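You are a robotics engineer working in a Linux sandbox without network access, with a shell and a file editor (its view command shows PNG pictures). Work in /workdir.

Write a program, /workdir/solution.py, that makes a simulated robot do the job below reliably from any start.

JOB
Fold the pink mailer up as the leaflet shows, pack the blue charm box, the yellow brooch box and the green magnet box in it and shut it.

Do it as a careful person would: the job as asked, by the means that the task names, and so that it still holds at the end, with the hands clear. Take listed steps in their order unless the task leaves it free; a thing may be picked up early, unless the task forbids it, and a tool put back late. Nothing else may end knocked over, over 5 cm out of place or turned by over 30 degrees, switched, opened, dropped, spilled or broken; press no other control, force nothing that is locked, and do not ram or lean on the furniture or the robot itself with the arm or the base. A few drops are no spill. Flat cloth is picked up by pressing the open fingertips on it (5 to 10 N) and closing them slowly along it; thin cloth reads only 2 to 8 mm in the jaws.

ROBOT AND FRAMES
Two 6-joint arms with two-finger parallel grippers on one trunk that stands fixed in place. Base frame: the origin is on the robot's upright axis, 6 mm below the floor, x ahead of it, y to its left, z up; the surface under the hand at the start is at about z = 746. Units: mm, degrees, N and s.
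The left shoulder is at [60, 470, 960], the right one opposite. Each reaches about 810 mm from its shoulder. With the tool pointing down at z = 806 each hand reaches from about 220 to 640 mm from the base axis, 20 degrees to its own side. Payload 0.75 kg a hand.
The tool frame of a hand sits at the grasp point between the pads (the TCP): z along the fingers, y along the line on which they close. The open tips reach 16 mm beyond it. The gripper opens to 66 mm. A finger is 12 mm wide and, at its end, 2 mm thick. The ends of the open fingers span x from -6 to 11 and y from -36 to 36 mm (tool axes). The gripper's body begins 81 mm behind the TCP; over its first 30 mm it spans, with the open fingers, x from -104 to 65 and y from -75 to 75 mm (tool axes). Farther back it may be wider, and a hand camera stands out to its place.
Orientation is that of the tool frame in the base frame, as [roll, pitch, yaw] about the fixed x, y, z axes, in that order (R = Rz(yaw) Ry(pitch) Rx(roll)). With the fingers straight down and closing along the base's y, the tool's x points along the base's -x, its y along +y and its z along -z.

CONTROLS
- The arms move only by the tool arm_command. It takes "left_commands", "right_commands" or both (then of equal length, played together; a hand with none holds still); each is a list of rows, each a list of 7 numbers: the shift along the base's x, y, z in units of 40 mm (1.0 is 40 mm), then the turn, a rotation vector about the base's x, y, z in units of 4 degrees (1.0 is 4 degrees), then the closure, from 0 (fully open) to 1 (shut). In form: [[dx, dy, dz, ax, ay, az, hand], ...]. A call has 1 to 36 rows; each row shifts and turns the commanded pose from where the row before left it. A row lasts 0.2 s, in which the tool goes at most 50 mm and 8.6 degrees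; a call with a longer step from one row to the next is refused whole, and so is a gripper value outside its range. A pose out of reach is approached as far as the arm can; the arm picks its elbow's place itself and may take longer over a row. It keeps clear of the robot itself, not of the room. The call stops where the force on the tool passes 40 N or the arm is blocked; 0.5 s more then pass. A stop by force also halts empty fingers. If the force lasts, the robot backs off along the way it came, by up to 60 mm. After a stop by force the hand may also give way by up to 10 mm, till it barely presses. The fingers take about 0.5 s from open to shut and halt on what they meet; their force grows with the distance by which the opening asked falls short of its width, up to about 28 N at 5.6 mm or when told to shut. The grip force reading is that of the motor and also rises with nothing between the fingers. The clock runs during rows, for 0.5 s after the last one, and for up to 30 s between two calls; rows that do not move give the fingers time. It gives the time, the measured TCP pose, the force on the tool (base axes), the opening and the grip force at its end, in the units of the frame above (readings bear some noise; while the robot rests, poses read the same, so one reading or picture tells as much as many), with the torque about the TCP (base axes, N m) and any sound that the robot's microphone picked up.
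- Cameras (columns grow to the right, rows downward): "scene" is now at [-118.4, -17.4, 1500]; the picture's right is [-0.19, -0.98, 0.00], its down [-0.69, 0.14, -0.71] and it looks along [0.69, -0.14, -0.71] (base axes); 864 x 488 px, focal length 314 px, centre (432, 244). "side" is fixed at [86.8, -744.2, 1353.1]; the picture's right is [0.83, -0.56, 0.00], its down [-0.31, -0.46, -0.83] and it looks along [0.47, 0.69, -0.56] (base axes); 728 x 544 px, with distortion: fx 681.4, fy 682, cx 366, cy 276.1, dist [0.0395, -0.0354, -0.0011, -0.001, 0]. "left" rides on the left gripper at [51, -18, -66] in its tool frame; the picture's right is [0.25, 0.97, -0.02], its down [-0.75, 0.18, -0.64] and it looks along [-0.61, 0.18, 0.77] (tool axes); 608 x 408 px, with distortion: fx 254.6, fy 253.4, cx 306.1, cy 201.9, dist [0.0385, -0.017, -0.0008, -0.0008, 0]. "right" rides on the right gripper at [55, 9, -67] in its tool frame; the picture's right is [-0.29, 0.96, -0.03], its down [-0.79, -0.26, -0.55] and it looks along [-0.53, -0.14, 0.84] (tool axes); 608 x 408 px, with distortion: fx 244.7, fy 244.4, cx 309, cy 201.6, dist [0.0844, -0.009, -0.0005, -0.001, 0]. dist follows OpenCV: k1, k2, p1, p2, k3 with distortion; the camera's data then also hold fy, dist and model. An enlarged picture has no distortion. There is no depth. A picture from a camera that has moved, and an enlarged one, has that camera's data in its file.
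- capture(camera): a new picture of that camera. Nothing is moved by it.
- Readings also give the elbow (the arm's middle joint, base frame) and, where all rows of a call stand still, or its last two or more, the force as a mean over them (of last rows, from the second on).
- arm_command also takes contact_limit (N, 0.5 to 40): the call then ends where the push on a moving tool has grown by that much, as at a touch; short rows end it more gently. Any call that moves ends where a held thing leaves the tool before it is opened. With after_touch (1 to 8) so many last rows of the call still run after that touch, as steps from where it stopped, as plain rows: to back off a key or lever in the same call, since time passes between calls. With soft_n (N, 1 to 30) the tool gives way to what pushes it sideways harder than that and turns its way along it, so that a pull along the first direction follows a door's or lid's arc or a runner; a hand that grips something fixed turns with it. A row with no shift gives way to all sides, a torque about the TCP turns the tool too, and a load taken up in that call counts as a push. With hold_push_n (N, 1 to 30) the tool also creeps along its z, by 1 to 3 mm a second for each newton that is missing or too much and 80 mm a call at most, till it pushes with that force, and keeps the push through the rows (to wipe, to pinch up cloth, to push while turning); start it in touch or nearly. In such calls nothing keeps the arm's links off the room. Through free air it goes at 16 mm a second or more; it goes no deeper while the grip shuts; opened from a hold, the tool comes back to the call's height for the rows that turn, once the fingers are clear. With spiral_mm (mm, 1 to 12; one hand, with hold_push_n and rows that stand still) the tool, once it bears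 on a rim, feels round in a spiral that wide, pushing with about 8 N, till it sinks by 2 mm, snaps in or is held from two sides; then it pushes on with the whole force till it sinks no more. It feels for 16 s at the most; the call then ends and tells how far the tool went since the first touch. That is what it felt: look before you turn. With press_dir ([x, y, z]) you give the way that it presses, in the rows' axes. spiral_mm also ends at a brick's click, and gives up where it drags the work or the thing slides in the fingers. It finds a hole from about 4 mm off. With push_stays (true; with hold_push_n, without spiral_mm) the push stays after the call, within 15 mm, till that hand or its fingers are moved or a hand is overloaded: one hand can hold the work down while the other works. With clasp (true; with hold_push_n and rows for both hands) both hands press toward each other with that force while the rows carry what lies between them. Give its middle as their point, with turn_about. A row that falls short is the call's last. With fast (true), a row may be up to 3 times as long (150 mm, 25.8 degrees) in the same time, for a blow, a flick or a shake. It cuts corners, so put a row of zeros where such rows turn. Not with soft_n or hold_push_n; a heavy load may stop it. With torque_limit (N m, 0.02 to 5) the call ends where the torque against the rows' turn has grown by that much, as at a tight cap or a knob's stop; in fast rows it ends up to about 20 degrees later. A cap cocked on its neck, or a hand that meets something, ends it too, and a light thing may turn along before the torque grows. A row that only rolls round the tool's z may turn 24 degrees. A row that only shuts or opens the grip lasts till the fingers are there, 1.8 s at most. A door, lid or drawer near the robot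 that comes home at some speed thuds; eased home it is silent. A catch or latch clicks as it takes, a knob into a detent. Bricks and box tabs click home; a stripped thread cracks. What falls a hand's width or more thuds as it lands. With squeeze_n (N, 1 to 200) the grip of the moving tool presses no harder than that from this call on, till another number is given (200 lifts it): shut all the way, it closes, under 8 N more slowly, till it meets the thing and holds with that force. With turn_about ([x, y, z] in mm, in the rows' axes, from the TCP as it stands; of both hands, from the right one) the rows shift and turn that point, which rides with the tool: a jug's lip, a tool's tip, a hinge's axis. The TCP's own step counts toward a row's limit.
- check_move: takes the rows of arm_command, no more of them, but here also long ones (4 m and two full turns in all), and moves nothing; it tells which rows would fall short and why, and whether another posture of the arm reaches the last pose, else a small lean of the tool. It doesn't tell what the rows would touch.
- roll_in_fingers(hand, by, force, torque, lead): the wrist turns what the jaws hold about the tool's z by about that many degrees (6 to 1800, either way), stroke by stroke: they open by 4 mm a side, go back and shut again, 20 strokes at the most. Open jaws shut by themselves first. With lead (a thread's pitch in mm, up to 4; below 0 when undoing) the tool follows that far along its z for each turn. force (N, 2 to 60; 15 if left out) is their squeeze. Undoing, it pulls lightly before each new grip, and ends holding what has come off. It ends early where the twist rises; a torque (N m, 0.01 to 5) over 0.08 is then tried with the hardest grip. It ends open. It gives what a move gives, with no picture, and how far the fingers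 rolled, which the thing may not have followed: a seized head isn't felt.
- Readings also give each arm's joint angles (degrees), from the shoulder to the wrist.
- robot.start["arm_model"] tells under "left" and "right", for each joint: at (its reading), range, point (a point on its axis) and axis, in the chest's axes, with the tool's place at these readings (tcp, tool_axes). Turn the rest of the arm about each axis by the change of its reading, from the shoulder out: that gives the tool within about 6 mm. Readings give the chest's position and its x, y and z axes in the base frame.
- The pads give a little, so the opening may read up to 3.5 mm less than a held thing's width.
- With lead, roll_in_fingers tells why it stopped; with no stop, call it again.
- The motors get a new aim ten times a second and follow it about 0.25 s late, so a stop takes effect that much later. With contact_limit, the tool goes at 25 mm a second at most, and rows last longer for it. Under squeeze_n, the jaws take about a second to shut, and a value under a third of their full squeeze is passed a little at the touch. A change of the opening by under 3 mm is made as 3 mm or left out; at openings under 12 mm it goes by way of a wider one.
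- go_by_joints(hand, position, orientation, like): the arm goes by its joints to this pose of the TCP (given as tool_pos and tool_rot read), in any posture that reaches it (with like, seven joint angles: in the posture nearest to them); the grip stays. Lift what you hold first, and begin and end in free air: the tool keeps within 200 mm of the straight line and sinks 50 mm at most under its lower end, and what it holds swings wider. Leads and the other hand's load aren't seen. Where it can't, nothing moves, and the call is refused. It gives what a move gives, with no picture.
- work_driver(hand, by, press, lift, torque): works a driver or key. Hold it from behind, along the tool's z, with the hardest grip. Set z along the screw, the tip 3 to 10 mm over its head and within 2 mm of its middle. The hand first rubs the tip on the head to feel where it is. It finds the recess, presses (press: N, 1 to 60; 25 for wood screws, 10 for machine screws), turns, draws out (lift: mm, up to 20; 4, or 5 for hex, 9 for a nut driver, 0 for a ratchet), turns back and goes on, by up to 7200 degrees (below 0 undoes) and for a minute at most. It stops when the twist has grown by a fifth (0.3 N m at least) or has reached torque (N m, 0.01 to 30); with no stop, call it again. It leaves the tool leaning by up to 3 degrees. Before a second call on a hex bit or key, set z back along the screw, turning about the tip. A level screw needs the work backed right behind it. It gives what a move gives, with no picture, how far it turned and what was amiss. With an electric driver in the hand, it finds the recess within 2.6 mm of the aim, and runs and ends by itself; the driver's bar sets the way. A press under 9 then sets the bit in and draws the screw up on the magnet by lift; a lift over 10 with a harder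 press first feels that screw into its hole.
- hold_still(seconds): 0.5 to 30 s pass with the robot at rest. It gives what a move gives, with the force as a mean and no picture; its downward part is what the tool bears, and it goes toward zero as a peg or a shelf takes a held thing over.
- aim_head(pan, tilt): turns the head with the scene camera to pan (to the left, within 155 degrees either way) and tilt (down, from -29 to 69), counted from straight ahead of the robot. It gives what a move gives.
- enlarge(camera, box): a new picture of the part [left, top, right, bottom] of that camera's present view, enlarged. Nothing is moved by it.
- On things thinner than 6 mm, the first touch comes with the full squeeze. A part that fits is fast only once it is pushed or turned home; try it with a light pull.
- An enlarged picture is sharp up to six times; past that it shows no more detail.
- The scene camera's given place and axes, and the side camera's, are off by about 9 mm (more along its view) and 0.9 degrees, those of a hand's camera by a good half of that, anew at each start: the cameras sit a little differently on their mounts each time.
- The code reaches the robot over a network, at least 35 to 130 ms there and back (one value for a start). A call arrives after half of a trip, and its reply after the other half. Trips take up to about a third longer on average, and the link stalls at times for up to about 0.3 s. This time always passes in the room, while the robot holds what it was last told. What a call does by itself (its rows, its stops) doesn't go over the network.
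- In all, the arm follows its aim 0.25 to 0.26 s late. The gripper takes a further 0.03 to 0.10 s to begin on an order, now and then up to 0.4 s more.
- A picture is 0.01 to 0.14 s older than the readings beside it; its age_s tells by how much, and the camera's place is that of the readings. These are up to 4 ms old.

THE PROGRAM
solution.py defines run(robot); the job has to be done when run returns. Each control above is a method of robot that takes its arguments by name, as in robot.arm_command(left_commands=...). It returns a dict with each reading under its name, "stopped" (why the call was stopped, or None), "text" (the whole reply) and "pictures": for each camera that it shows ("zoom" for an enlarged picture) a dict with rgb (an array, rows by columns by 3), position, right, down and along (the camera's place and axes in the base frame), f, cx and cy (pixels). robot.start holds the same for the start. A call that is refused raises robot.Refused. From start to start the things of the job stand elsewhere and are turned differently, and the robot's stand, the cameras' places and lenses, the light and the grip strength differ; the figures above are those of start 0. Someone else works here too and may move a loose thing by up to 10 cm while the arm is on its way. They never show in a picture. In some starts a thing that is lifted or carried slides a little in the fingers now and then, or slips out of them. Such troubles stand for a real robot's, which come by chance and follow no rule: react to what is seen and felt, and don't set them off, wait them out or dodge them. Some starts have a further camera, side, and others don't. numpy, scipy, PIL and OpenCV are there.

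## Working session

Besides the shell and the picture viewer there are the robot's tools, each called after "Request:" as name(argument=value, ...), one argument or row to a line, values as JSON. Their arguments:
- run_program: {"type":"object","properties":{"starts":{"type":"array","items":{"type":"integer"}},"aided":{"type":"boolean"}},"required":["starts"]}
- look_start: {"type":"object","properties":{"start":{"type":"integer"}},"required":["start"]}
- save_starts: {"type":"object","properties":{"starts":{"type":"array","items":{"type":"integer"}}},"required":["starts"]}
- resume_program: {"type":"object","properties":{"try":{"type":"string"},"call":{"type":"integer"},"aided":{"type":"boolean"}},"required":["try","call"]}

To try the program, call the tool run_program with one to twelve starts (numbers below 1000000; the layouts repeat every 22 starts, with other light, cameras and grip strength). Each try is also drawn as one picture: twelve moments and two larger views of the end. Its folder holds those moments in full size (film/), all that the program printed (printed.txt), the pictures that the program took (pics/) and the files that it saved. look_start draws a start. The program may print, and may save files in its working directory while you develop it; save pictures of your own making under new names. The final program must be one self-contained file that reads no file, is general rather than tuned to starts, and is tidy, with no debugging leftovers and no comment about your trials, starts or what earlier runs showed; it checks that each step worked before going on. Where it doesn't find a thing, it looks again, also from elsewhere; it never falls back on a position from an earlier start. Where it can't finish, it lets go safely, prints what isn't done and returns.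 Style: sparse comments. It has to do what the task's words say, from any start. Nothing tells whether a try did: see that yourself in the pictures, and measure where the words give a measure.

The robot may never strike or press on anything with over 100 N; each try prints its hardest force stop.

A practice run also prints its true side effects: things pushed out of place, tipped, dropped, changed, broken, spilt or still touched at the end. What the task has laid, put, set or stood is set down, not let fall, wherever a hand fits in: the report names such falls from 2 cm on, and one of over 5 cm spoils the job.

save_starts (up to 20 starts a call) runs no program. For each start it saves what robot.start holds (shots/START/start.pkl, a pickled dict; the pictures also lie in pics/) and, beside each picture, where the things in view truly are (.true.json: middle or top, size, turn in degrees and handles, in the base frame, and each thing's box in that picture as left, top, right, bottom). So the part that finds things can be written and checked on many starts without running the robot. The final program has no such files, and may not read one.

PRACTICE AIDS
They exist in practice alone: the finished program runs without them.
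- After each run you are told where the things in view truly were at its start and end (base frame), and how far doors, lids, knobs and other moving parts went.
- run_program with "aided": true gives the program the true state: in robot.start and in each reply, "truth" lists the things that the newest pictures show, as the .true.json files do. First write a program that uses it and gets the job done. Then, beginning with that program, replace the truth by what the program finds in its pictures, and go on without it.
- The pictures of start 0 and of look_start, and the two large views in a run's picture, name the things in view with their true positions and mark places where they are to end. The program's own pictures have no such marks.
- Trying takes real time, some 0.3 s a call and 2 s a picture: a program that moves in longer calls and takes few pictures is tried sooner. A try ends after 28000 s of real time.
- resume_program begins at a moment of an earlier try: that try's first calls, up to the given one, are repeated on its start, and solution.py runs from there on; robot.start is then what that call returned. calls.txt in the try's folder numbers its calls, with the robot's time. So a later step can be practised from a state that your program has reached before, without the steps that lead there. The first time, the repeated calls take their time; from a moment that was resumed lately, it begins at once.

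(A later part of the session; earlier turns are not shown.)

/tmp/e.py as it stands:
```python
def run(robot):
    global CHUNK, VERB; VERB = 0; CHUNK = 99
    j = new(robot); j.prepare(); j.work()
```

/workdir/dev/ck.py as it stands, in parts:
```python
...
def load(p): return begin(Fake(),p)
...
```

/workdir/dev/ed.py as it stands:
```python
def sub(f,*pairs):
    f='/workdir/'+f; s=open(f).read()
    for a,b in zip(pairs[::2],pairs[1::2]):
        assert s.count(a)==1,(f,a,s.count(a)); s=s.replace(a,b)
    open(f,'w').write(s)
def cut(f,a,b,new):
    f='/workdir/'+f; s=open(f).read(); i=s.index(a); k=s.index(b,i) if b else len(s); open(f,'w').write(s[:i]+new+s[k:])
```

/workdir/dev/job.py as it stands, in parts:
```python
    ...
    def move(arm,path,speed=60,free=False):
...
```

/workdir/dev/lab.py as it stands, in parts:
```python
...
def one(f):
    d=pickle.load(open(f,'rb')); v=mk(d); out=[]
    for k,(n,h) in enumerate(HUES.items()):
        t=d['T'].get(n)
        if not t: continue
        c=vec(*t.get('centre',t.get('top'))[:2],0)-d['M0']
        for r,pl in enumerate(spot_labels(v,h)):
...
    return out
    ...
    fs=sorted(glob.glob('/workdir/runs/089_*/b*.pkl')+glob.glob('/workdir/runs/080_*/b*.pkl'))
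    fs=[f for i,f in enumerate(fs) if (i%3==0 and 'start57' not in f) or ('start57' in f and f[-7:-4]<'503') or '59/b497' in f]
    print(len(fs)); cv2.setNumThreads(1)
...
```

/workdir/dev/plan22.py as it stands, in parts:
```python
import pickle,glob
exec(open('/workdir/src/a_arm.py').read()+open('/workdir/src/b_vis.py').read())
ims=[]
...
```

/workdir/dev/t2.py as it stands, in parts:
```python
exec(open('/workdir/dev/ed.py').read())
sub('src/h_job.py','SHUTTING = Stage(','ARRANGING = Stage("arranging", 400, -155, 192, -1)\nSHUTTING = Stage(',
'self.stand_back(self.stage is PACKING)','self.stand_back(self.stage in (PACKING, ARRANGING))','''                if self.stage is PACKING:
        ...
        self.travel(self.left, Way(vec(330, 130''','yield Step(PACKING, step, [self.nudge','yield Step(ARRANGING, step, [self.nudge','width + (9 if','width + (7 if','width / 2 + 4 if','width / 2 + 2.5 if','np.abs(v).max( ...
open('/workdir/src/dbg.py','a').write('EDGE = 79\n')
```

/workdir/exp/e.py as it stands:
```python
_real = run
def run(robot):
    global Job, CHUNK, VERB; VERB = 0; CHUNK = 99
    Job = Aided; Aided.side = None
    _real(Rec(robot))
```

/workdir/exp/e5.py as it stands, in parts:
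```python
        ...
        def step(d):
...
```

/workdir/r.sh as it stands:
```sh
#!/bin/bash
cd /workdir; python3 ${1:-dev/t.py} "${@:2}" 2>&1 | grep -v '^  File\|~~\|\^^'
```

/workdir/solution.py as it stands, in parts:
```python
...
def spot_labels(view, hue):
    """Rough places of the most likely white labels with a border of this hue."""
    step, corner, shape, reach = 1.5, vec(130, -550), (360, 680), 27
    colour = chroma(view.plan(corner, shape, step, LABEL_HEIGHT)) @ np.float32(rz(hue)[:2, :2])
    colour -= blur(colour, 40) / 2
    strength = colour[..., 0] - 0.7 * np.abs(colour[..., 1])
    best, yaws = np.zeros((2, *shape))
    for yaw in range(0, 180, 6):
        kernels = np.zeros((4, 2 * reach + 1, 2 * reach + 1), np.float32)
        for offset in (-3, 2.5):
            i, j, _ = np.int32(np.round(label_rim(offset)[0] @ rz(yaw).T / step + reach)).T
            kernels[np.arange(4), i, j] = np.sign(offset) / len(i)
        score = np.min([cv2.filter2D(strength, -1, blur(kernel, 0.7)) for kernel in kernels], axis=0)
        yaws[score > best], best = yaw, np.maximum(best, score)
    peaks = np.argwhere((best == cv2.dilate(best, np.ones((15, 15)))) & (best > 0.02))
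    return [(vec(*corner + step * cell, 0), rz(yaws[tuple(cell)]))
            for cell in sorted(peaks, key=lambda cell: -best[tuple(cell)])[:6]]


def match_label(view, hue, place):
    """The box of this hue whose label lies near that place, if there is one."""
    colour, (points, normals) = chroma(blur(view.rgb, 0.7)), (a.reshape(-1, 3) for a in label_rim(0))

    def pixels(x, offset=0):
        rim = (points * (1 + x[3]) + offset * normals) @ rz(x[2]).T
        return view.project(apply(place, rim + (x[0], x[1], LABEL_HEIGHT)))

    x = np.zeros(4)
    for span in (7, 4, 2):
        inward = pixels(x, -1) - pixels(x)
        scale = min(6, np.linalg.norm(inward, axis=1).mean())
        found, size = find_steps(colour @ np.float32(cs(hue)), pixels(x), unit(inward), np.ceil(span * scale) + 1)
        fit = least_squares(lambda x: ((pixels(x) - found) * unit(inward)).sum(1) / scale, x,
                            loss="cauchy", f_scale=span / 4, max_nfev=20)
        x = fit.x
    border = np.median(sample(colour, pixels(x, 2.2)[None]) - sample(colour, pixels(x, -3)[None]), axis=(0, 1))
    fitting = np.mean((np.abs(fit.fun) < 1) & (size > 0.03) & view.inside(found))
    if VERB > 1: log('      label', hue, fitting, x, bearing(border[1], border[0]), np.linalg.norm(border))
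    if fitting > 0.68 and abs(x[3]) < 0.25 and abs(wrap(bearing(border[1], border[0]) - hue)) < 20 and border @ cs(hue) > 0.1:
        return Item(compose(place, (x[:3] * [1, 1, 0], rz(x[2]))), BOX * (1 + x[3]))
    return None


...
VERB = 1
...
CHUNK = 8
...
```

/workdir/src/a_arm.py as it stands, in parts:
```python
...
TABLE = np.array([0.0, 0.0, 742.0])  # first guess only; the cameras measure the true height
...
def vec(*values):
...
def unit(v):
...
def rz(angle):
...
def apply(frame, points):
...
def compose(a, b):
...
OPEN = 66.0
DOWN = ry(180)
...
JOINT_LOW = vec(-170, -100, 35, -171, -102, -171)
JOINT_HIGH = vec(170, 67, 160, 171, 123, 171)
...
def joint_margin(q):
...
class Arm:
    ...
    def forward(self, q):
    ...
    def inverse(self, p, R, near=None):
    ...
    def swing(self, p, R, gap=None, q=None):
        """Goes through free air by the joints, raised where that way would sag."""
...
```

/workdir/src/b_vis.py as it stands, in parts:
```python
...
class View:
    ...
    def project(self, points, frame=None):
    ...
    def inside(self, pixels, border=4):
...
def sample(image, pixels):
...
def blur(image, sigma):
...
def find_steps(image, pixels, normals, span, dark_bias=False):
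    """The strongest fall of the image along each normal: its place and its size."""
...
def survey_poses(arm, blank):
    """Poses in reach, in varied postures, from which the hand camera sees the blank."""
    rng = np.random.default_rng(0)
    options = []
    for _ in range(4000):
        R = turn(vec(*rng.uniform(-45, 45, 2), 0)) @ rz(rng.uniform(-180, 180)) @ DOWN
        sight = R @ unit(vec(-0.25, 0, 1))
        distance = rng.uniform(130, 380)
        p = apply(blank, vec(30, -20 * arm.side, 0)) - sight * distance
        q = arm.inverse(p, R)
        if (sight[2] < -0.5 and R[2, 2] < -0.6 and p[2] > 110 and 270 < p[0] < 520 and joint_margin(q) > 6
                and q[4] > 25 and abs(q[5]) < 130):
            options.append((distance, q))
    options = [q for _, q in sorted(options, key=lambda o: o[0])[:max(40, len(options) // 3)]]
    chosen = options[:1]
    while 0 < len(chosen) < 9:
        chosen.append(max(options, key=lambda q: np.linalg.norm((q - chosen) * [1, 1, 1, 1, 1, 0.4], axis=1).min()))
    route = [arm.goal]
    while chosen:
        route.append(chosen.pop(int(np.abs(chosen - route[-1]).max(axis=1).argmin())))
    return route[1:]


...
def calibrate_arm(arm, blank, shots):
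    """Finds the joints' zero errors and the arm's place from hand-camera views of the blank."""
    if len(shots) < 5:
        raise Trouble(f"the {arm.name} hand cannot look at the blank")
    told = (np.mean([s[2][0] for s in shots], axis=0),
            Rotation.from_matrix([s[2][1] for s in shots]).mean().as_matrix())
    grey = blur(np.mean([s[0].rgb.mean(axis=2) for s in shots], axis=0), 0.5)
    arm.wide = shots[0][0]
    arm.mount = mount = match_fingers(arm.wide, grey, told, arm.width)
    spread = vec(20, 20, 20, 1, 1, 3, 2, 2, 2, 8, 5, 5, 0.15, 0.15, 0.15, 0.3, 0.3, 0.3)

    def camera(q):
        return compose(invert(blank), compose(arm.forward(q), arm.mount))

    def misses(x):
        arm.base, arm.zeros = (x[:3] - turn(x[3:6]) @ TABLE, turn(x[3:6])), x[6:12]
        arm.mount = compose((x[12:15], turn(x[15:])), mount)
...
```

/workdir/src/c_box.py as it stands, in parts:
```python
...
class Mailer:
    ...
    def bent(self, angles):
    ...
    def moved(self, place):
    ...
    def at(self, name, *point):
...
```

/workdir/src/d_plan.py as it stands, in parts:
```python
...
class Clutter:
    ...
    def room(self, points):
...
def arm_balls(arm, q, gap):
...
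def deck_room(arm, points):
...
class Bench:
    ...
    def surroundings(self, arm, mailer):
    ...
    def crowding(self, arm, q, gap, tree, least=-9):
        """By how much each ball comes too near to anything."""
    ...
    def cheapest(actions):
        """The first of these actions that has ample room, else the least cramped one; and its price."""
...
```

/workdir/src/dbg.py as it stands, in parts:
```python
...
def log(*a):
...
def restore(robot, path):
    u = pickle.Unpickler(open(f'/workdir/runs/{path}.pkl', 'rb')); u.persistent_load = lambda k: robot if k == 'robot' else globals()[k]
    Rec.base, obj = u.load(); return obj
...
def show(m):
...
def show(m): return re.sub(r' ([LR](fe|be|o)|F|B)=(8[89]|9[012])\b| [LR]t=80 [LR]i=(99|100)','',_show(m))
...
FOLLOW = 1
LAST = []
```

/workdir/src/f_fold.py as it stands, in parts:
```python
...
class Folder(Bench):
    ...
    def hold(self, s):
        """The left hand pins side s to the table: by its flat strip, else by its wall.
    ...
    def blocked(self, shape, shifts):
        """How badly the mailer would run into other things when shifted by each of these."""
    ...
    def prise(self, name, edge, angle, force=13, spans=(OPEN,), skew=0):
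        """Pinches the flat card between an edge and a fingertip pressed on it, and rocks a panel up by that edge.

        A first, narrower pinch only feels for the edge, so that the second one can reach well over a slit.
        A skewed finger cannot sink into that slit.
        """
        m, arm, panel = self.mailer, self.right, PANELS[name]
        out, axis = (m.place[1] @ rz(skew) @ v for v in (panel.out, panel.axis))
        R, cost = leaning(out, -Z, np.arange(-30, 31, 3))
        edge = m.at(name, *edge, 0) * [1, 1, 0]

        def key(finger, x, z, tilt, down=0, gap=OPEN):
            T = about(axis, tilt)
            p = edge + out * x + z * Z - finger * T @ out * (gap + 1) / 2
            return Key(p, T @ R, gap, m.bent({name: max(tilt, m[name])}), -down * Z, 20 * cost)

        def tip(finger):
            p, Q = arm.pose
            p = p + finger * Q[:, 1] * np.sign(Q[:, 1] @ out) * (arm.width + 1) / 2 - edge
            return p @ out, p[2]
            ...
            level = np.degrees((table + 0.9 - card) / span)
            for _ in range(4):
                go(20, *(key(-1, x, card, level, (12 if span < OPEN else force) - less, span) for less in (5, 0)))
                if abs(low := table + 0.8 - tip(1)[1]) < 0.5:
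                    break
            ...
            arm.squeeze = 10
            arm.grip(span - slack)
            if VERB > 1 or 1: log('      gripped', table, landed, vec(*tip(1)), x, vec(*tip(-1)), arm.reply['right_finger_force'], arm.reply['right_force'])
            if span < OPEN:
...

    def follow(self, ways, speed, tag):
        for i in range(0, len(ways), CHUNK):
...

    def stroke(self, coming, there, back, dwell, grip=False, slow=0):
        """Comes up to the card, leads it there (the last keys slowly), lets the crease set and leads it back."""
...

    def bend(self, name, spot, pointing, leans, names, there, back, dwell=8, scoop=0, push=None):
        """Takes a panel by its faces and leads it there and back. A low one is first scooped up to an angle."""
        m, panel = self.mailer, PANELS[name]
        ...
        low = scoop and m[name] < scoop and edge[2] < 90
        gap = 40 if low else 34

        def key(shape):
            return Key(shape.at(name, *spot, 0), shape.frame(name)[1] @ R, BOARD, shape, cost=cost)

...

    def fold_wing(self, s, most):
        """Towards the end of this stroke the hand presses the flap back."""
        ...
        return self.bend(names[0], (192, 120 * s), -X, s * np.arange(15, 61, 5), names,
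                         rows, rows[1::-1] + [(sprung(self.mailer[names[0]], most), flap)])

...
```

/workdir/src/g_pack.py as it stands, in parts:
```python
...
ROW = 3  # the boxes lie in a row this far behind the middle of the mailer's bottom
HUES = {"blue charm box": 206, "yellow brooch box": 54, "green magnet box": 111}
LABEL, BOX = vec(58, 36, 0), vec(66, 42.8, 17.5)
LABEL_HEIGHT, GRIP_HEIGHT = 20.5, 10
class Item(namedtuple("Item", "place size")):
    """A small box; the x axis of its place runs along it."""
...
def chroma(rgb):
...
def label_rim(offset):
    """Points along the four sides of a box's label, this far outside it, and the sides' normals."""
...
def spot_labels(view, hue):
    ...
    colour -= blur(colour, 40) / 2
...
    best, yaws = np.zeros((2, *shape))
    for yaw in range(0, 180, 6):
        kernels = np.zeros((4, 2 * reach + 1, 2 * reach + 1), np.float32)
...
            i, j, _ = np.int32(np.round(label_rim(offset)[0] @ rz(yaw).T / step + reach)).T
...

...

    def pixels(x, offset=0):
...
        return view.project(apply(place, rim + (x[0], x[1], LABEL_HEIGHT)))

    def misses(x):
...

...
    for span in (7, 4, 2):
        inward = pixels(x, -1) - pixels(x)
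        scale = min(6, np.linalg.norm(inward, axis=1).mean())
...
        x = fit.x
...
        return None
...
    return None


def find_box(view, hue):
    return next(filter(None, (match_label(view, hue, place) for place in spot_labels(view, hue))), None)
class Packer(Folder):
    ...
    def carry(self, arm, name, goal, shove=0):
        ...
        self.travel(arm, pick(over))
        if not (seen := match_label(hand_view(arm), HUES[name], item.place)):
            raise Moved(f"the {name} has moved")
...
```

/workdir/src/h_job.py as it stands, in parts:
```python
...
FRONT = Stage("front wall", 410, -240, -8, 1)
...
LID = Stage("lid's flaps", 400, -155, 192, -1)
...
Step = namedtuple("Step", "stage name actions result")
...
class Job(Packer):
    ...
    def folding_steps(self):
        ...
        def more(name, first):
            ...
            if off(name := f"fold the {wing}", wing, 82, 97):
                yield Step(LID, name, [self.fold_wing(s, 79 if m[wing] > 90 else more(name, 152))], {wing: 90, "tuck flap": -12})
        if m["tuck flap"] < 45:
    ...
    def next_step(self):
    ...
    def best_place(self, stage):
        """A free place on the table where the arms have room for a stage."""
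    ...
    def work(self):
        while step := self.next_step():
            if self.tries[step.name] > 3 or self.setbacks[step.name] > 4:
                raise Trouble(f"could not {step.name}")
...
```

```bash
cd /workdir && cat > dev/t.py <<'E'
from ed import *
sub('src/g_pack.py','''    strength = colour[..., 0] - 0.7 * np.abs(colour[..., 1])
''','''    strength = cv2.dilate(colour[..., 0] - 0.7 * np.abs(colour[..., 1]), np.ones((3, 3)))
''','for offset in (-3, 2.5):','for offset in (-4.5, 2.3):')
cut('src/g_pack.py','def match_label','def find_box','''def match_label(view, hue, place, least=0.9):
    """The box of this hue whose label lies near that place, if at least that share of its rim is in the picture."""
    rgb = blur(view.rgb, 0.7)
    colour = np.dstack([chroma(rgb) @ np.float32(rz(hue)[:2, :2]), np.log(rgb.min(axis=2) + 12)])
    points, normals = (a.reshape(-1, 3) for a in label_rim(0))

    def pixels(x, offset=0):
        rim = (points * (1 + x[3], 1 + x[4], 1) + offset * normals) @ rz(x[2]).T
        return view.project(apply(place, rim + (x[0], x[1], LABEL_HEIGHT)))

    def misses(x):
        return np.r_[((pixels(x) - found) * unit(inward)).sum(1) * shown / scale, 8 * (x[3] - x[4])]

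    x = np.zeros(5)
    for span in (7, 4, 2):
        inward = pixels(x, -1) - pixels(x)
        scale = min(6, np.linalg.norm(inward, axis=1).mean())
        found, size = find_steps(colour[..., 0], pixels(x), unit(inward), np.ceil(span * scale) + 1)
        shown = view.inside(found) & view.inside(pixels(x))
        fit = least_squares(misses, x, loss="cauchy", f_scale=span / 4, max_nfev=20)
        x = fit.x
    if shown.mean() < least:
        return None
    tinge, stray, pale = (sample(colour, pixels(x, 2.2)[None]) - sample(colour, pixels(x, -3)[None]))[0, shown].T
    fitting = np.mean((np.abs(fit.fun[:-1][shown]) < 1) & (size[shown] > 0.03) & (tinge > 1.5 * np.abs(stray)))
    LAST[:] = [*apply(place, x[:3] * [1, 1, 0])[:2], fitting, x[3], x[4], x[3] - x[4], np.median(tinge), np.median(stray) / np.median(tinge), np.median(pale)]
    if fitting > 0.68 and np.abs(x[3:]).max() < 0.2 and np.median(tinge) > 0.08 and np.median(pale) < -0.24:
        return Item(compose(place, (x[:3] * [1, 1, 0], rz(x[2]))), BOX * (1 + x[3:].mean()))
    return None


''')
open('/workdir/src/dbg.py','a').write('LAST = []\n')
cut('dev/lab.py','def feats','def one','')
sub('dev/lab.py','p,ft=feats(v,h,pl); out.append((f[14:-4],k,r,np.linalg.norm(p-c),*ft))','LAST.clear(); it=match_label(v,h,pl)\n            if LAST: out.append((f[14:-4],k,r,np.linalg.norm(LAST[:2]-c[:2]),*LAST[2:],it is not None))',"if 'start57' not in f or f[-7:-4]<'503']","if (i%3==0 and 'start57' not in f) or ('start57' in f and f[-7:-4]<'503') or '59/b497' in f]")
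E
./r.sh; time ./r.sh dev/lab.py
cat > dev/t.py <<'E'
import pickle,numpy as np
np.set_printoptions(precision=2,suppress=True,linewidth=170)
R=pickle.load(open('/tmp/lab.pkl','rb')); N=np.array([r[0] for r in R]); A=np.array([r[1:] for r in R])
print('rank dist fit s1 s2 diff tinge stray pale ok')
for k in range(3):
    t=A[(A[:,0]==k)&(A[:,2]<12)&(A[:,3]>.5)]; print(k,len(t)); print(np.percentile(t[:,1:],[0,10,50,90,100],axis=0))
f=(A[:,2]>=12)&(A[:,3]>.5); print(f.sum())
for n,a in sorted(zip(N[f],A[f]),key=lambda z:-z[1][3])[:8]: print(n,a)
print('57'); f=(A[:,2]<12)&((A[:,0]==2)&np.array(['start57' in n for n in N])|(A[:,-1]==0))
for n,a in zip(N[f],A[f]): print(n,a)
E
./r.sh
```

```text
72
rank dist fit s1 s2 diff tinge stray pale ok
0 46
[[ 0.    0.3   0.71 -0.05 -0.09  0.03  0.12 -0.08 -0.52  1.  ]
 [ 0.    0.64  1.   -0.04 -0.09  0.04  0.26 -0.07 -0.5   1.  ]
 [ 0.    2.    1.    0.01 -0.04  0.05  0.34 -0.01 -0.44  1.  ]
 [ 0.    9.01  1.    0.09  0.04  0.05  0.41  0.05 -0.38  1.  ]
 [ 2.    9.35  1.    0.15  0.05  0.25  0.41  0.08 -0.34  1.  ]]
1 50
[[ 0.    0.07  0.73 -0.05 -0.09 -0.11  0.26 -0.1  -0.88  1.  ]
 [ 0.    0.59  0.98 -0.04 -0.08  0.03  0.41 -0.09 -0.85  1.  ]
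 [ 0.    1.74  1.    0.01 -0.02  0.04  0.58 -0.04 -0.71  1.  ]
 [ 0.    7.46  1.    0.09  0.05  0.05  0.7  -0.01 -0.59  1.  ]
 [ 1.    9.81  1.    0.1   0.07  0.05  0.8   0.01 -0.41  1.  ]]
2 46
[[ 0.    0.15  0.56 -0.05 -0.1   0.04  0.08 -0.14 -0.54  0.  ]
 [ 0.    0.92  1.   -0.04 -0.09  0.04  0.19 -0.11 -0.49  1.  ]
 [ 0.    2.13  1.    0.02 -0.03  0.05  0.23 -0.01 -0.47  1.  ]
 [ 0.    5.79  1.    0.1   0.04  0.06  0.26  0.06 -0.4   1.  ]
 [ 2.    7.92  1.    0.17  0.05  0.13  0.28  0.13 -0.09  1.  ]]
26
089_start62/b507 [ 0.    1.   36.08  0.98  0.11 -0.48  0.59  0.59  0.53  0.73  0.  ]
089_start62/b507 [ 1.    3.   58.48  0.77 -0.05 -0.03 -0.02  0.31 -0.42 -0.03  0.  ]
089_start62/b507 [ 0.    3.   60.21  0.73 -0.06 -0.14  0.09  0.48  0.54  0.16  0.  ]
080_start50/b486 [  0.     1.   124.49   0.69  -0.24  -0.26   0.02   0.5    0.53   0.17   0.  ]
080_start51/b408 [  0.     5.   208.34   0.69   0.01   0.18  -0.16   0.07   0.23   0.06   0.  ]
080_start52/b436 [  0.     3.   319.45   0.67  -0.16  -0.13  -0.03   0.41   0.47   0.03   0.  ]
080_start54/b456 [ 0.    4.   63.63  0.67 -0.17 -0.15 -0.02  0.36  0.5   0.15  0.  ]
080_start54/b544 [ 0.    1.   13.12  0.67  0.   -0.14  0.14  0.34  0.06 -0.22  0.  ]
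57
080_start47/b471 [ 2.    2.    7.57  0.56  0.17  0.04  0.13  0.08 -0.04 -0.09  0.  ]
089_start57/b473 [ 2.    0.    7.92  0.79 -0.03 -0.07  0.04  0.18 -0.07 -0.42  1.  ]
089_start57/b474 [ 2.    0.    6.54  1.   -0.04 -0.09  0.05  0.19 -0.07 -0.43  1.  ]
089_start57/b492 [ 2.    0.    3.78  1.   -0.03 -0.08  0.04  0.21 -0.03 -0.48  1.  ]
089_start57/b493 [ 2.    0.    4.14  1.   -0.05 -0.1   0.05  0.16 -0.12 -0.46  1.  ]
089_start57/b494 [ 2.    0.    3.82  1.   -0.04 -0.08  0.04  0.19 -0.11 -0.5   1.  ]
089_start57/b495 [ 2.    0.    4.08  1.   -0.04 -0.09  0.05  0.19 -0.05 -0.47  1.  ]
089_start57/b496 [ 2.    0.    4.08  1.   -0.04 -0.09  0.05  0.19 -0.07 -0.47  1.  ]
089_start57/b497 [ 2.    0.    4.13  1.   -0.04 -0.09  0.05  0.18 -0.07 -0.47  1.  ]
real	2m38.861s
user	5m7.307s
sys	0m3.766s
```

```bash
cd /workdir && cat > dev/t.py <<'E'
import pickle,numpy as np
from ed import *
np.set_printoptions(precision=2,suppress=True,linewidth=170)
R=pickle.load(open('/tmp/lab.pkl','rb')); o=[]
for r in R:
    if r[3]<12 and r[4]>.97:
        d=pickle.load(open('/workdir/runs/'+r[0]+'.pkl','rb')); t=d['T'][["blue charm box","yellow brooch box","green magnet box"][r[1]]]
        s=np.array(t['size']); o.append(np.r_[s/(1+r[5]),34.2/(1+r[5])*0+36*(1+r[6])/(1+r[5]),s])
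print(np.percentile(o,[0,10,50,90,100],axis=0))
sub('src/g_pack.py','vec(58, 36, 0)','vec(58, 34.3, 0)','(1 + x[3], 1 + x[4], 1)','(1 + x[3])',
'''    def misses(x):
        return np.r_[((pixels(x) - found) * unit(inward)).sum(1) * shown / scale, 8 * (x[3] - x[4])]

    x = np.zeros(5)''','''    x = np.zeros(4)''',
'''        fit = least_squares(misses, x, loss="cauchy", f_scale=span / 4, max_nfev=20)''','''        fit = least_squares(lambda x: ((pixels(x) - found) * unit(inward)).sum(1) * shown / scale, x,
                            loss="cauchy", f_scale=span / 4, max_nfev=20)''',
'fit.fun[:-1][shown]','fit.fun[shown]','x[3], x[4], x[3] - x[4], ','x[3], 0, 0, ','fitting > 0.68 and np.abs(x[3:]).max() < 0.2','fitting > 0.7 and abs(x[3]) < 0.2','BOX * (1 + x[3:].mean())','BOX * (1 + x[3])',
'HUES[name], item.place))','HUES[name], item.place, 0.5))')
E
./r.sh; ./l.sh 56 089 | sed 's/\[[A-Za-z]* is [-0-9]*\]//g' | grep -n 'place\|roll' | cut -c1-130
```

```text
[[64.06 41.48 15.44 33.96 63.   41.   17.  ]
 [64.68 41.88 16.38 34.14 63.   41.   17.  ]
 [65.18 42.24 17.66 34.37 66.   43.   18.  ]
 [65.83 42.81 19.05 34.54 71.   46.   19.  ]
 [66.92 43.3  19.82 34.88 71.   46.   19.  ]]
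3:  place front wall 56.54 [ 390. -345.    0.] 10.0
5:  place front wall 32.21 [ 387.9 -345.7    0. ] 9.75
11:  place back wall 28.3 [ 350. -325.    0.] -12.0
14:  place back wall -0.73 [ 349.  -326.6    0. ] -12.0
19:  place right side 117.74 [ 350. -330.    0.] 13.0
22:  place right side 18.22 [ 350. -331.    0.] 12.42
30:roll Rinner wall in c306
32:  place left side 52.84 [ 405. -220.    0.] -168.0
34:  place left side 20.57 [ 401.9 -217.6    0. ] -168.25
42:roll Linner wall in c410 403,-216,-168  
43:  place lid's flaps 296.11 [ 430. -230.    0.] -150.0
46:  place lid's flaps 265.93 [ 430.9 -230.5    0. ] -149.93
51:  place lid's flaps 666.62 [ 428.8 -224.6    0. ] -149.5
55:  place lid's flaps 354.75 [ 424.1 -217.3    0. ] -149.68
59:  place lid's flaps 339.68 [ 422.1 -212.9    0. ] -149.68
63:  place lid's flaps 373.25 [ 419.4 -208.1    0. ] -149.75
```

```bash
cd /workdir && sed -i 's/vec(66, 42.8, 17.5)/vec(65.4, 42.4, 17.6)/' src/g_pack.py; ./l.sh 56 089 | sed 's/\[[A-Za-z]* is [-0-9]*\]//g' | sed -n '40,58p' | cut -c1-150; cat > dev/t.py <<'E'
from ck import *
import ck
j=load('089_start56/c410'); print(show(j.mailer))
ck.VERB=1
def detail(x,y,h):
    tw=copy(j); tw.left=copy(j.left); tw.mailer=j.mailer.moved((vec(x,y,0),rz(h))); tw.spare=4
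    w,tw.left.goal,tw.left.gap=next(tw.hold(-1)); o=[w]
    for _ in range(3):
        s=tw.next_step(); o.append(j.cheapest(s.actions)[1].cost); tw.mailer=tw.mailer.bent(s.result)
    return '%.0f:'%min(999,20*j.blocked(tw.mailer,np.zeros((1,3)))[0])+'/'.join('%.0f'%min(v,999) for v in o)
for h in (180,192,204):
  for x in (370,400,430):
    print(h,x,*[detail(x,y,h).ljust(24) for y in (-155,-175,-195,-215)])
E
./r.sh
```

```text
raise Louter wall c399 Lfe=87 Lo=47 Lt=9 Li=9  
   ! 406 ['heard: click, click']
roll Linner wall in c410 403,-216,-168  
  place lid's flaps 296.11 [ 430. -230.    0.] -150.0
fold Llid wing c414 
 c426 431,-230,-150
  place lid's flaps 265.93 [ 430.9 -230.5    0. ] -149.93
fold Llid wing c433  
fold Llid wing c445 tuck=-17 Lw=89  
TROUBLE the hand has no clear way
fold Rlid wing c450 429,-225,-150 
  place lid's flaps 666.62 [ 428.8 -224.6    0. ] -149.5
fold Rlid wing c457  
TROUBLE the hand has no clear way
fold Rlid wing c462 424,-217,-150 
  place lid's flaps 354.75 [ 424.1 -217.3    0. ] -149.68
fold Rlid wing c469  
TROUBLE the hand has no clear way
fold Rlid wing c474 422,-213,-150
(403,-216) y-168 lid=-51 Lw=3 Rw=3
180 370 999:2/999/301/0          999:2/999/299/2          218:2/999/298/2          0:4/999/297/1           
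180 400 999:2/999/264/6          999:2/999/263/5          644:5/999/262/4          0:64/999/261/10         
180 430 999:3/999/69/9           999:8/999/67/9           999:999/999/68/8         12:999/325/70/16        
192 370 999:2/318/355/15         737:2/318/353/9          371:3/318/352/999        0:3/158/351/685         
192 400 999:2/158/285/3          798:2/158/284/13         586:2/63/283/999         12:2/63/282/999         
192 430 999:2/22/261/12          848:2/17/260/16          695:2/17/259/999         101:6/18/258/999        
204 370 696:21/16/417/535        536:21/12/415/535        317:18/10/413/588        0:16/14/417/776         
204 400 999:19/10/309/999        690:17/17/308/999        444:17/12/306/999        12:16/7/305/239         
204 430 999:3/13/271/239         769:5/10/269/183         572:12/7/268/183         112:15/6/266/183        
```

```bash
cd /workdir && cat > dev/t.py <<'E'
from ck import *
import ck,sim
j=load('089_start56/c410'); print(j.right.wary, j.right.base[0])
def detail(x,y,h,s):
    tw=copy(j); tw.left=copy(j.left); tw.mailer=j.mailer.moved((vec(x,y,0),rz(h))).bent({'left lid wing':90,'tuck flap':-12} if s<0 else {})
    w,tw.left.goal,tw.left.gap=next(tw.hold(-1))
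    def choose(arm,keys):
        q=np.array([arm.inverse(k.p,k.R) for k in keys]); n=q.shape[1]//2
        sh=np.array([tw.crowding(arm,q[t],k.gap,tw.surroundings(arm,k.mailer)) for t,k in enumerate(keys)])
        for i in range(2*n):
            if i%2: continue
            t,b=np.unravel_index(sh[:,i].argmax(),sh[:,i].shape); m=joint_margin(q[:,i]); tt=m.argmin(); jj=np.minimum(q[tt,i]-JOINT_LOW,JOINT_HIGH-q[tt,i]).argmin()
            print(i//n,15+5*(i%n),'short %.0f'%sh[t,i,b],sim.NAMES[b],t,len(keys),arm_balls(arm,q[t,i],keys[t].gap)[0][b].round(),'margin %.0f q%d@%d'%(m.min(),jj+1,tt),'q5 %.0f'%q[:,i,4].min())
        yield 0
    tw.choose=choose; print(x,y,h,s); next(tw.fold_wing(s,152))
detail(400,-215,192,-1); detail(400,-215,180,1)
E
./r.sh
```

```text
0 [   9.29    8.25 -735.57]
400 -215 192 -1
0 15 short 15 rail 2 35 [ 148. -119.  128.] margin 12 q3@21 q5 26
0 25 short 18 rail 2 35 [ 150. -102.  125.] margin 10 q3@21 q5 10
0 35 short 23 rail 2 35 [153. -85. 120.] margin -2 q6@20 q5 10
0 45 short 29 rail 2 35 [159. -69. 114.] margin -2 q6@20 q5 25
0 55 short 37 rail 2 35 [167. -55. 106.] margin -4 q6@19 q5 39
1 15 short 16 rail 2 35 [ 149. -112.  127.] margin -5 q6@20 q5 25
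1 25 short 20 rail 2 35 [151. -95. 123.] margin -6 q6@20 q5 9
1 35 short 25 rail 2 35 [155. -78. 118.] margin 10 q3@21 q5 10
1 45 short 32 rail 2 35 [162. -63. 111.] margin 12 q3@21 q5 26
1 55 short 40 rail 2 35 [171. -50. 103.] margin 7 q5@0 q5 40
400 -215 180 1
0 15 short 49 wrist 0 37 [ 116. -394.  252.] margin -16 q3@0 q5 20
0 25 short 61 wrist 2 37 [ 140. -424.  234.] margin -21 q3@0 q5 5
0 35 short 65 wrist 0 37 [ 145. -467.  234.] margin -19 q3@0 q5 22
0 45 short 45 wrist 0 37 [ 143. -527.  238.] margin -12 q3@1 q5 36
0 55 short 25 rail 1 37 [ 193. -456.  118.] margin -5 q3@1 q5 48
1 15 short 49 wrist 0 37 [ 116. -394.  252.] margin -16 q3@0 q5 22
1 25 short 61 wrist 2 37 [ 140. -424.  234.] margin -21 q3@0 q5 4
1 35 short 65 wrist 0 37 [ 145. -467.  234.] margin -19 q3@0 q5 21
1 45 short 45 wrist 0 37 [ 143. -527.  238.] margin -13 q3@1 q5 36
1 55 short 50 mount 0 37 [ 143. -438.  233.] margin -6 q3@1 q5 48
```

```bash
cd /workdir && cat > dev/t.py <<'E'
from ed import *
sub('src/f_fold.py','''dwell=8, scoop=0, push=None):
        """Takes a panel by its faces and leads it there and back. A low one is first scooped up to an angle."""''','''dwell=8, scoop=0, push=None, lift=0):
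        """Takes a panel by its faces and leads it there and back.

        A low one is first scooped up to an angle. With lift, the closing fingers draw the lid that much upright.
        """''','''        gap = 40 if low else 34

        def key(shape):
''','''        gap = 40 if low else 34 + 1.2 * lift

        def key(shape):
            shape = shape.bent({"lid": shape["lid"] + lift})
''','def fold_wing(self, s, most):','def fold_wing(self, s, most, lift):',"most), flap)])","most), flap)], lift=lift)",
'''        edge = m.at(name, *edge, 0) * [1, 1, 0]
''','''        edge = m.at(name, *edge, 0) * [1, 1, 0]
        cost = 20 * cost + 3 * max(0, 12 - self.clutter.room(edge + 12 * out)) ** 2  # the finger needs bare table
''','-down * Z, 20 * cost)','-down * Z, cost)')
sub('src/h_job.py','''                yield Step(LID, name, [self.fold_wing(s, 79 if m[wing] > 90 else more(name, 152))], {wing: 90, "tuck flap": -12})''',
'''                most = 79 if m[wing] > 90 else more(name, 152)
                yield Step(LID, name, [self.fold_wing(s, most, lift) for lift in (0, 8)], {wing: 90, "tuck flap": -12})''',
'self.tries[step.name] > 3 or self.setbacks[step.name] > 4','self.tries[step.name] > 5 or self.setbacks[step.name] > 5')
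sub('src/b_vis.py','''                and q[4] > 25 and abs(q[5]) < 130):''','''                and q[4] > 25 and abs(q[5]) < 130 and deck_room(arm, arm_balls(arm, q, OPEN)[0]).min() > 60):''')
E
./r.sh; cat > dev/t.py <<'E'
from ck import *
import ck,json
j=load('089_start56/c410'); j.best_place(LID)
j=load('089_start65/c29'); j.best_place(FRONT); print([next(a).cost for a in j.next_step().actions])
print(open('/workdir/runs/089_start64/calls.txt').read().replace('\n','; ')[:500])
for c in ['089_start65/c29','089_start55/c56','089_start57/c65','089_start67/c92']:
  j=load(c)
  for arm in (j.right,j.left):
    arm.base=(-TABLE,np.eye(3)); arm.zeros=np.zeros(6)
    for pl in (j.mailer.place,(vec(370,-60,0),rz(0)),(vec(330,-160,0),rz(0))):
        arm.goal=arm.inverse(vec(330,-500*arm.side,300),DOWN); o=[]
        def play(steps,*a):
            c,r,_=arm_balls(arm,steps[:,:6],OPEN); o.append(int((deck_room(arm,c)-r).min())); arm.goal=steps[-1,:6]
        arm.play=play
        for q in survey_poses(arm,pl): arm.swing(*arm.forward(q),OPEN,q)
        print(arm.name[0],o,end=' ')
    print()
E
./r.sh
```

```text
  place lid's flaps 18.6 [ 410. -215.    0.] -138.0
  place front wall -4.5 [ 421.19 -223.36    0.  ] -4.1
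[np.float64(432.1963514732555), np.float64(23.979879848860907)]
1 3.6 s arm_command; 2 6.9 s arm_command; 3 8.3 s aim_head; 4 8.4 s capture; 5 9.6 s enlarge; 6 9.8 s enlarge; 7 10.0 s enlarge; 8 13.8 s arm_command; 9 13.8 s capture; 10 18.7 s arm_command; 11 18.8 s capture; 12 22.2 s arm_command; 13 22.4 s capture; 14 26.0 s arm_command; 15 26.1 s capture; 16 33.0 s arm_command; 17 33.0 s capture; 18 34.5 s arm_command; 19 35.5 s arm_command; 20 37.5 s arm_command; 21 39.0 s arm_command; 22 45.2 s arm_command; 23 46.5 s aim_head; 24 46.6 s capture; 25 47.8 s
r [114, 87, 87, 105, 38, 41, 121, 121, 35] r [158, 104, 75, 75, 105, 94, 36, 10, 46] r [56, 56, 54, 54, 38, 38, 97, 97, 46] 
l [133, 131, 55, 55, 102, 68, 34, 49, 134] l [134, 134, 99, 35, 35, 82, 53, 53, 115] l [131, 63, 63, 79, 79, 119, 71, 65, 64] 
r [91, 56, 56, 84, 44, 39, 206, 98, 32] r [158, 104, 75, 75, 105, 94, 36, 10, 46] r [56, 56, 54, 54, 38, 38, 97, 97, 46] 
l [99, 73, 55, 46, 59, 107, 175, 58, 53] l [134, 134, 99, 35, 35, 82, 53, 53, 115] l [131, 63, 63, 79, 79, 119, 71, 65, 64] 
r [169, 59, 59, 72, 33, 27, 73, 75, 75] r [158, 104, 75, 75, 105, 94, 36, 10, 46] r [56, 56, 54, 54, 38, 38, 97, 97, 46] 
l [144, 101, 79, 70, 57, 52, 63, 93, 77] l [134, 134, 99, 35, 35, 82, 53, 53, 115] l [131, 63, 63, 79, 79, 119, 71, 65, 64] 
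r [71, 71, 67, 67, 71, 51, 51, 80, 46] r [158, 104, 75, 75, 105, 94, 36, 10, 46] r [56, 56, 54, 54, 38, 38, 97, 97, 46] 
l [102, 102, 105, 69, 56, 63, 41, 51, 99] l [134, 134, 99, 35, 35, 82, 53, 53, 115] l [131, 63, 63, 79, 79, 119, 71, 65, 64] 
```

```bash
cd /workdir && cat > dev/t.py <<'E'
from ed import *
sub('src/b_vis.py','''    arm.wide = shots[0][0]
''','''    arm.wide, arm.wary = shots[0][0], 0
''')
E
./r.sh; for s in 55 56 57 58 59 60 61 62 63 67; do echo "== $s"; awk '/^> /{l=$0} /TROUBLE|left the tool|out of reach|miss |travel short/{print l " :: " substr($0,1,100)}' runs/089_start$s/log.txt | uniq -c | grep -v 'has moved\|cannot be found\|no clear way'; done; ./l.sh 67 089 | sed 's/\[[A-Za-z]* is [-0-9]*\]//g; s/ERR \[[^]]*\]//' | head -40 | cut -c1-110
```

```text
== 55
      1 > raise the front wall ::    travel short [0 8 8] 46 47
      1 > pack the blue charm box ::    travel short [9 9 0] 0 35
      1 > pack the green magnet box ::    travel short [9 9 0] 0 39
== 56
      1 > fold the right lid wing :: TROUBLE could not fold the right lid wing
== 57
      1 > look for the boxes :: TROUBLE could not look for the boxes
== 58
      1 > prise the front wall ::    ! 86 ['stopped in row 4 (right hand): the held thing left the tool; the commanded pose is now the
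== 59
      1 > fold the back wall ::    ! 175 ['stopped in row 9 (right hand): the held thing left the tool; the commanded pose is now th
      1 > fold the back wall :: TROUBLE the right arm was stopped in row 9 (right hand): the held thing left the tool; the commanded
      1 > pack the yellow brooch box :: TROUBLE could not pack the yellow brooch box
== 60
      1 > prise the front wall ::    ! 132 ['stopped in row 5 (right hand): the held thing left the tool; the commanded pose is now th
== 61
      1 > prise the front wall ::    ! 95 ['stopped in row 1 (right hand): the held thing left the tool; the commanded pose is now the
      1 > hand the yellow brooch box over :: TROUBLE could not hand the yellow brooch box over
== 62
      1 > prise the front wall :: TROUBLE the right arm was stopped in row 7 (right hand): the force on the tool passed its limit at 4
      1 > prise the front wall ::    ! 122 ['stopped in row 2 (right hand): the held thing left the tool; the commanded pose is now th
      1 > roll the right inner wall in ::    ! 329 ['stopped in row 8 (right hand): the held thing left the tool; the commanded pose is now th
      1 > roll the left inner wall in ::    ! 433 ['stopped in row 8 (right hand): the held thing left the tool; the commanded pose is now th
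      1 > pack the yellow brooch box ::    travel short [9 9 0] 0 40
      1 > set the yellow brooch box right, with 3 packed ::    travel short [ 0 11 11] 32 33
== 63
      1 > set the green magnet box right, with 3 packed ::    travel short [ 0 11 11] 52 53
      1 > set the green magnet box right, with 3 packed ::    travel short [6 8 0] 5 52
== 67
      1 > prise the front wall ::    travel short [0 8 8] 45 46
      1 > fold the back wall :: TROUBLE the right arm was stopped in row 7 (right hand): the force on the tool passed its limit at 4
== 089_start67
 c28 349,-192,-7
  place front wall 44.91 [ 390. -150.    0.] -38.0
 c37 374,-138,-23
  place front wall 44.91 [ 390. -150.    0.] -38.0
 c46 373,-133,-28
  place front wall 44.91 [ 390. -150.    0.] -38.0
 c55 375,-136,-30
  place front wall 44.91 [ 390. -150.    0.] -38.0
 c64 381,-144,-32
 c85
prise front wall c92
   travel short [0 8 8] 45 46
prise front wall c124 482,-216,4 B=19 Rbe=6 Ro=-7 Rw=10 ag 0.82 0.86     
prise front wall c169 484,-211,4 F=14 Lw=-9 Rw=4 ag 0.82 0.84    
raise front wall c181 492,-213,5 F=75 Rbe=13 ag 0.80 0.78     
crease front wall c194 F=93 Lfe=-20 Rfe=-26 ag 0.82 0.81     
  place back wall 4.09 [ 390. -235.    0.] -12.0
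fold back wall c198 446,-195,-4 Rbe=2  
 c210 391,-234,-21 Lfe=-28  
  place back wall -25.39 [ 391.1 -234.3    0. ] -21.18
prise lid c217
prise lid c238 Rw=17
   ! 247 ['stopped in row 7 (right hand): the force on the tool passed its limit at 40 N (the readings are fro
   stop [2.9, -2.9, -0.7] [0.9, -1.5, -1.5]
TROUBLE the right arm was stopped in row 7 (right hand): the force on the tool passed its limit at 40 N (the r
fold back wall c257 349,-206,-35 B=41 tuck=13 Rbe=-4 Rw=11        
  place back wall 1.82 [ 390. -235.    0.] -12.0
fold back wall c269 390,-236,-12    
  place back wall -28.14 [ 390.5 -236.     0. ] -12.0
fold back wall c276     
fold back wall c290 lid=-46 tuck=-4 Lbe=-37 Rbe=-34 Rw=2 
  place right side 20.68 [ 389.6 -235.3    0. ] -12.43
prise Rinner wall c312 Ri=16 
fold Rback ear c324 Rbe=12 
   plan r 15@-106 15@-106:181[2/26 fing(444,-378,91)] 15@-120 15@-168 15@147 15@102 16@135 17@165
fold Rback ear c337 Rbe=93 
fold Rfront ear c350 F=93 B=87  
raise Router wall c362 Ro=50 Ri=22  
   ! 371 ['heard: click, click']
```

```bash
cd /workdir && cat > dev/t.py <<'E'
from ed import *
import re
cut('src/f_fold.py','    def follow(self','    def stroke(','')
f='/workdir/src/f_fold.py'; s=open(f).read()
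s,n=re.subn(r'self\.follow\(list\((map\(pick, .*\))\), ([\d.]+), "\w+"\)',r'arm.move(\1, \2)',s); print(n)
s=s.replace("if VERB > 1 or 1: log(","log(")
open(f,'w').write(s)
E
./r.sh; cat > tidy.sh <<'E'
#!/bin/bash
cd /workdir; python3 - <<'P'
import glob,re
s='\n\n\n'.join(open(f).read().strip('\n') for f in sorted(glob.glob('src/[a-z]_*.py')))+'\n'
s=''.join(l for l in s.splitlines(True) if not re.match(r'\s*(log\w*\(|self\.peek\(|if VERB|self\.debug|LAST\[)',l))
open('solution.py','w').write(s); compile(s,'s','exec')
print(len(s.splitlines()),'lines; longest',max(map(len,s.splitlines())),re.findall(r'\blog_|[^.]\blog\(|peek|VERB|CHUNK|debug|LAST|truth',s))
P
E
chmod +x tidy.sh; ./tidy.sh; cat src/e_see.py; ./r.sh dev/job.py 1 089_start56 089_start65 089_start67; ./b.sh exp/h.py exp/e.py
```

```text
7
1953 lines; longest 181 []
# ---------------------------------------------------------------- seeing the mailer's shape

def rim_samples():
    """Short pieces of the panels' cut edges and creases: panel, middle, span and whether it is a crease."""
    rows = []
    for i, (name, panel) in enumerate(PANELS.items()):
        for a, b in zip(panel.outline, np.roll(panel.outline, -1, axis=0)):
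            n = int(np.linalg.norm(b - a) / 7) + 1
            for p in a + (b - a) * (np.arange(n)[:, None] + 0.5) / n:
                if not any(o.parent == name and (p - o.origin) @ o.out > -1.5 for o in PANELS.values()):
                    rows.append((i, p, (b - a) / n, abs((p - panel.origin) @ panel.out) < 0.1))
    return map(np.array, zip(*rows))


RIM_PANEL, RIM_MIDDLE, RIM_SPAN, RIM_CREASE = rim_samples()
OUTLINES = np.array([p.outline[np.minimum(np.arange(8), len(p.outline) - 1)] for p in PANELS.values()])
CHAINS = [("back wall", "lid"), ("lid", "tuck flap")] + [
    (f"{side} {a}", f"{side} inner wall") for side in SIDES.values() for a in ("outer wall", "wall top")]


class Sight:
    """Rates shapes of the mailer by how well they explain the pink area and the edges in one view."""

    def __init__(self, view, tint, balls):
        self.view = view
        pink = np.clip((blur(pinkness(view.rgb), 1) - np.mean(tint)) * 3 / (tint[1] - tint[0]), -1, 1)
        hidden = cv2.morphologyEx(robot_mask(view.rgb, 5, 1) & (pink < 0), cv2.MORPH_OPEN, np.ones((7, 7)))
        for centre, radius in balls:
            if (depth := (centre - view.frame[0]) @ view.frame[1][:, 2]) > 2 * radius + 20:
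                cv2.circle(hidden, np.int32(view.project(centre)).tolist(), int(radius * view.focal[0] / depth) + 2, 1, -1)
        known = 1 - np.float32(cv2.dilate(hidden, np.ones((9, 9))))
        self.pink = np.float32(pink * known)
        gy, gx = np.gradient(np.log(blur(view.rgb, 0.7) + 20), axis=(0, 1))
        tensor = np.dstack([(a * b).sum(2) * known for a, b in ((gy, gy), (gx, -2 * gy), (gx, gx))])
        tensor /= 12 * np.median(blur(tensor[..., 0] + tensor[..., 2], 2)[known > 0])
        self.edges, self.fine_edges = (np.dstack([blur(tensor, sigma) * sigma / 1.5, known]) for sigma in (3.5, 1.5))

    def silhouette(self, polygons):
        mask = np.zeros(self.pink.shape, np.uint8)
        for polygon in np.int32(polygons * 16):
            cv2.fillConvexPoly(mask, polygon, 1, cv2.LINE_8, 4)
        return mask

    def merit(self, mailer):
        p, R = map(np.array, zip(*map(mailer.frame, PANELS)))
        eye = self.view.frame[0]
        polygons = self.view.project(p[:, None] + OUTLINES @ np.swapaxes(R, 1, 2))
        points, spans = (np.einsum("nij,nj->ni", R[RIM_PANEL], v) for v in (RIM_MIDDLE, RIM_SPAN))
        points += p[RIM_PANEL]
        pixels = self.view.project(points)
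        steps = self.view.project(points + spans) - pixels
        facing = (unit(eye - p) * R[..., 2]).sum(1)
        normals = R[..., 2] * np.sign(facing)[:, None]
        sides = unit(np.roll(polygons, -1, axis=1) - polygons)[..., ::-1] * [1, -1] * np.sign(facing)[:, None, None]
        i, k = np.nonzero((points @ normals.T - (p * normals).sum(1) < -2)
                          & ((pixels[:, None] > polygons.min(1) - 4) & (pixels[:, None] < polygons.max(1) + 4)).all(2))
        depth = np.einsum("nej,nej->ne", pixels[i, None] - polygons[k], sides[k]).min(1)
        far = (np.cross(spans, R[RIM_PANEL, :, 2]) * (eye - points)).sum(1) < 0
        seen = np.where(far, np.clip(np.abs(facing) * 16 - 0.5, 0, 1)[RIM_PANEL], 1.0) * self.view.inside(pixels)
        np.minimum.at(seen, i, np.clip(-depth / 3 - 0.7, 0, 1))
        (x, y), found = unit(steps).T, sample(self.edges, pixels[None])[0].T
        energy = np.sqrt(np.abs(found[0] * x * x + found[1] * x * y + found[2] * y * y))
        worth = np.where(RIM_CREASE, 0.5, 1) * (np.log1p(energy) - np.where(RIM_CREASE, 0.3, 0.5))
        mask = self.silhouette(polygons)
        area = cv2.mean(self.pink, mask)[0] * cv2.countNonZero(mask)
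        return area / 12 + (worth * seen * found[3]) @ np.linalg.norm(steps, axis=1)

    def locate(self, mailer):
        """The mailer moved to where its silhouette fits best."""
        def coarse(image):
            return cv2.resize(np.float32(image), None, fx=0.25, fy=0.25, interpolation=cv2.INTER_AREA)

        options, pink = [mailer], np.pad(coarse(self.pink), 45)
        for swing in range(-30, 31, 5):
            m = mailer.shifted(0, 0, swing)
            for _ in range(2):
                polygons = np.array([self.view.project(apply(m.frame(n), o)) for n, o in zip(PANELS, OUTLINES)])
                peak = cv2.minMaxLoc(cv2.matchTemplate(pink, coarse(self.silhouette(polygons)), cv2.TM_CCORR))[3]
                middle = m.corners().mean(0)
                J = self.view.project(middle + np.eye(3)[:2]) - self.view.project(middle)
                m = m.shifted(*np.linalg.solve(J.T, 4 * (vec(*peak) - 45)), 0)
            options.append(m)
        return max(options, key=self.merit)

    def align(self, mailer, step):
        """Takes out the small error of a hand camera's aim."""
        best = self.merit(mailer)
        for change in np.r_[np.eye(2), -np.eye(2)].repeat(2, axis=0) * step:
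            self.view.centre += change
            if (merit := self.merit(mailer)) > best:
                best = merit
            else:
                self.view.centre -= change

    def agreement(self, mailer):
        """From -1 to 1: how much of this shape is pink, and how little of the band round it."""
        mask = self.silhouette(np.array([self.view.project(apply(mailer.frame(n), o)) for n, o in zip(PANELS, OUTLINES)]))
        kernel = np.ones((25, 25))
        band = 2.0 * mask - cv2.erode(mask, kernel) - cv2.dilate(mask, kernel)
        return (band * self.pink).sum() / (np.abs(band * self.pink).sum() + 1)


def fit_shape(sights, before, result, fixed=()):
    """The shape that is seen, given the shape before a step and the angles that this step was to give."""
    expected = {name: angle for name, angle in (before.angles | result).items() if name not in fixed}
    chains = [names for names in CHAINS if set(names) <= set(expected)]

    def merit(m):
        off = [(abs(m[name] - angle), name in result) for name, angle in expected.items()]
        doubt = sum(4 * np.log1p(d / 10) if free else 14 * np.log1p(d / 3) for d, free in off)
        return sum(sight.merit(m) for sight in sights) - doubt

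    def along(m, names, changes):
        return max((m.bent({n: m[n] + s * d for n, s in zip(names, (1, -1))}) for d in changes), key=merit)

    def polish(m, step):
        best = sights[0].merit(m)
        for change in np.r_[np.eye(3), -np.eye(3)] * [step, step, step / 2]:
            while (trial := sights[0].merit(m.shifted(*change))) > best:
                m, best = m.shifted(*change), trial
        for sight in sights[1:]:
            sight.align(m, min(step, 1))
        return m

    fits = []
    for m in [before.bent(result)] + [before] * bool(result):
        m = polish(sights[0].locate(m), 3)
        for name in expected:
            low = 0 if "wall" in name else -65
            m = along(m, [name], [0, *np.arange(low, 121, 5 if name in result else 8) - m[name]])
        for names in chains + [[name] for name in result if name in expected]:
            m = along(m, names, range(-24, 25, 4))
        fits.append(polish(m, 1.5))
    for sight in sights:
        sight.edges = sight.fine_edges
    m = max(fits, key=merit)
    for step in (3, 2, 1, 0.7):
        m = polish(m, step / 2)
        for names in [[name] for name in expected] + chains:
            m = along(m, names, [0, -step, step, expected[names[0]] - m[names[0]]])
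    return m


089_start56/c29 ok 18 s [right side 194 410,-345,13] | [right side 164 411,-346,12] | prise right inner wall:194[3/7 mount(511,-423,134)] | [lid's flaps 159 400,-215,-174]
089_start65/c29 ok 13 s [back wall 603 425,-228,-3] | fold back wall TROUBLE the hand has no clear way
089_start67/c28 ok 16 s 
```

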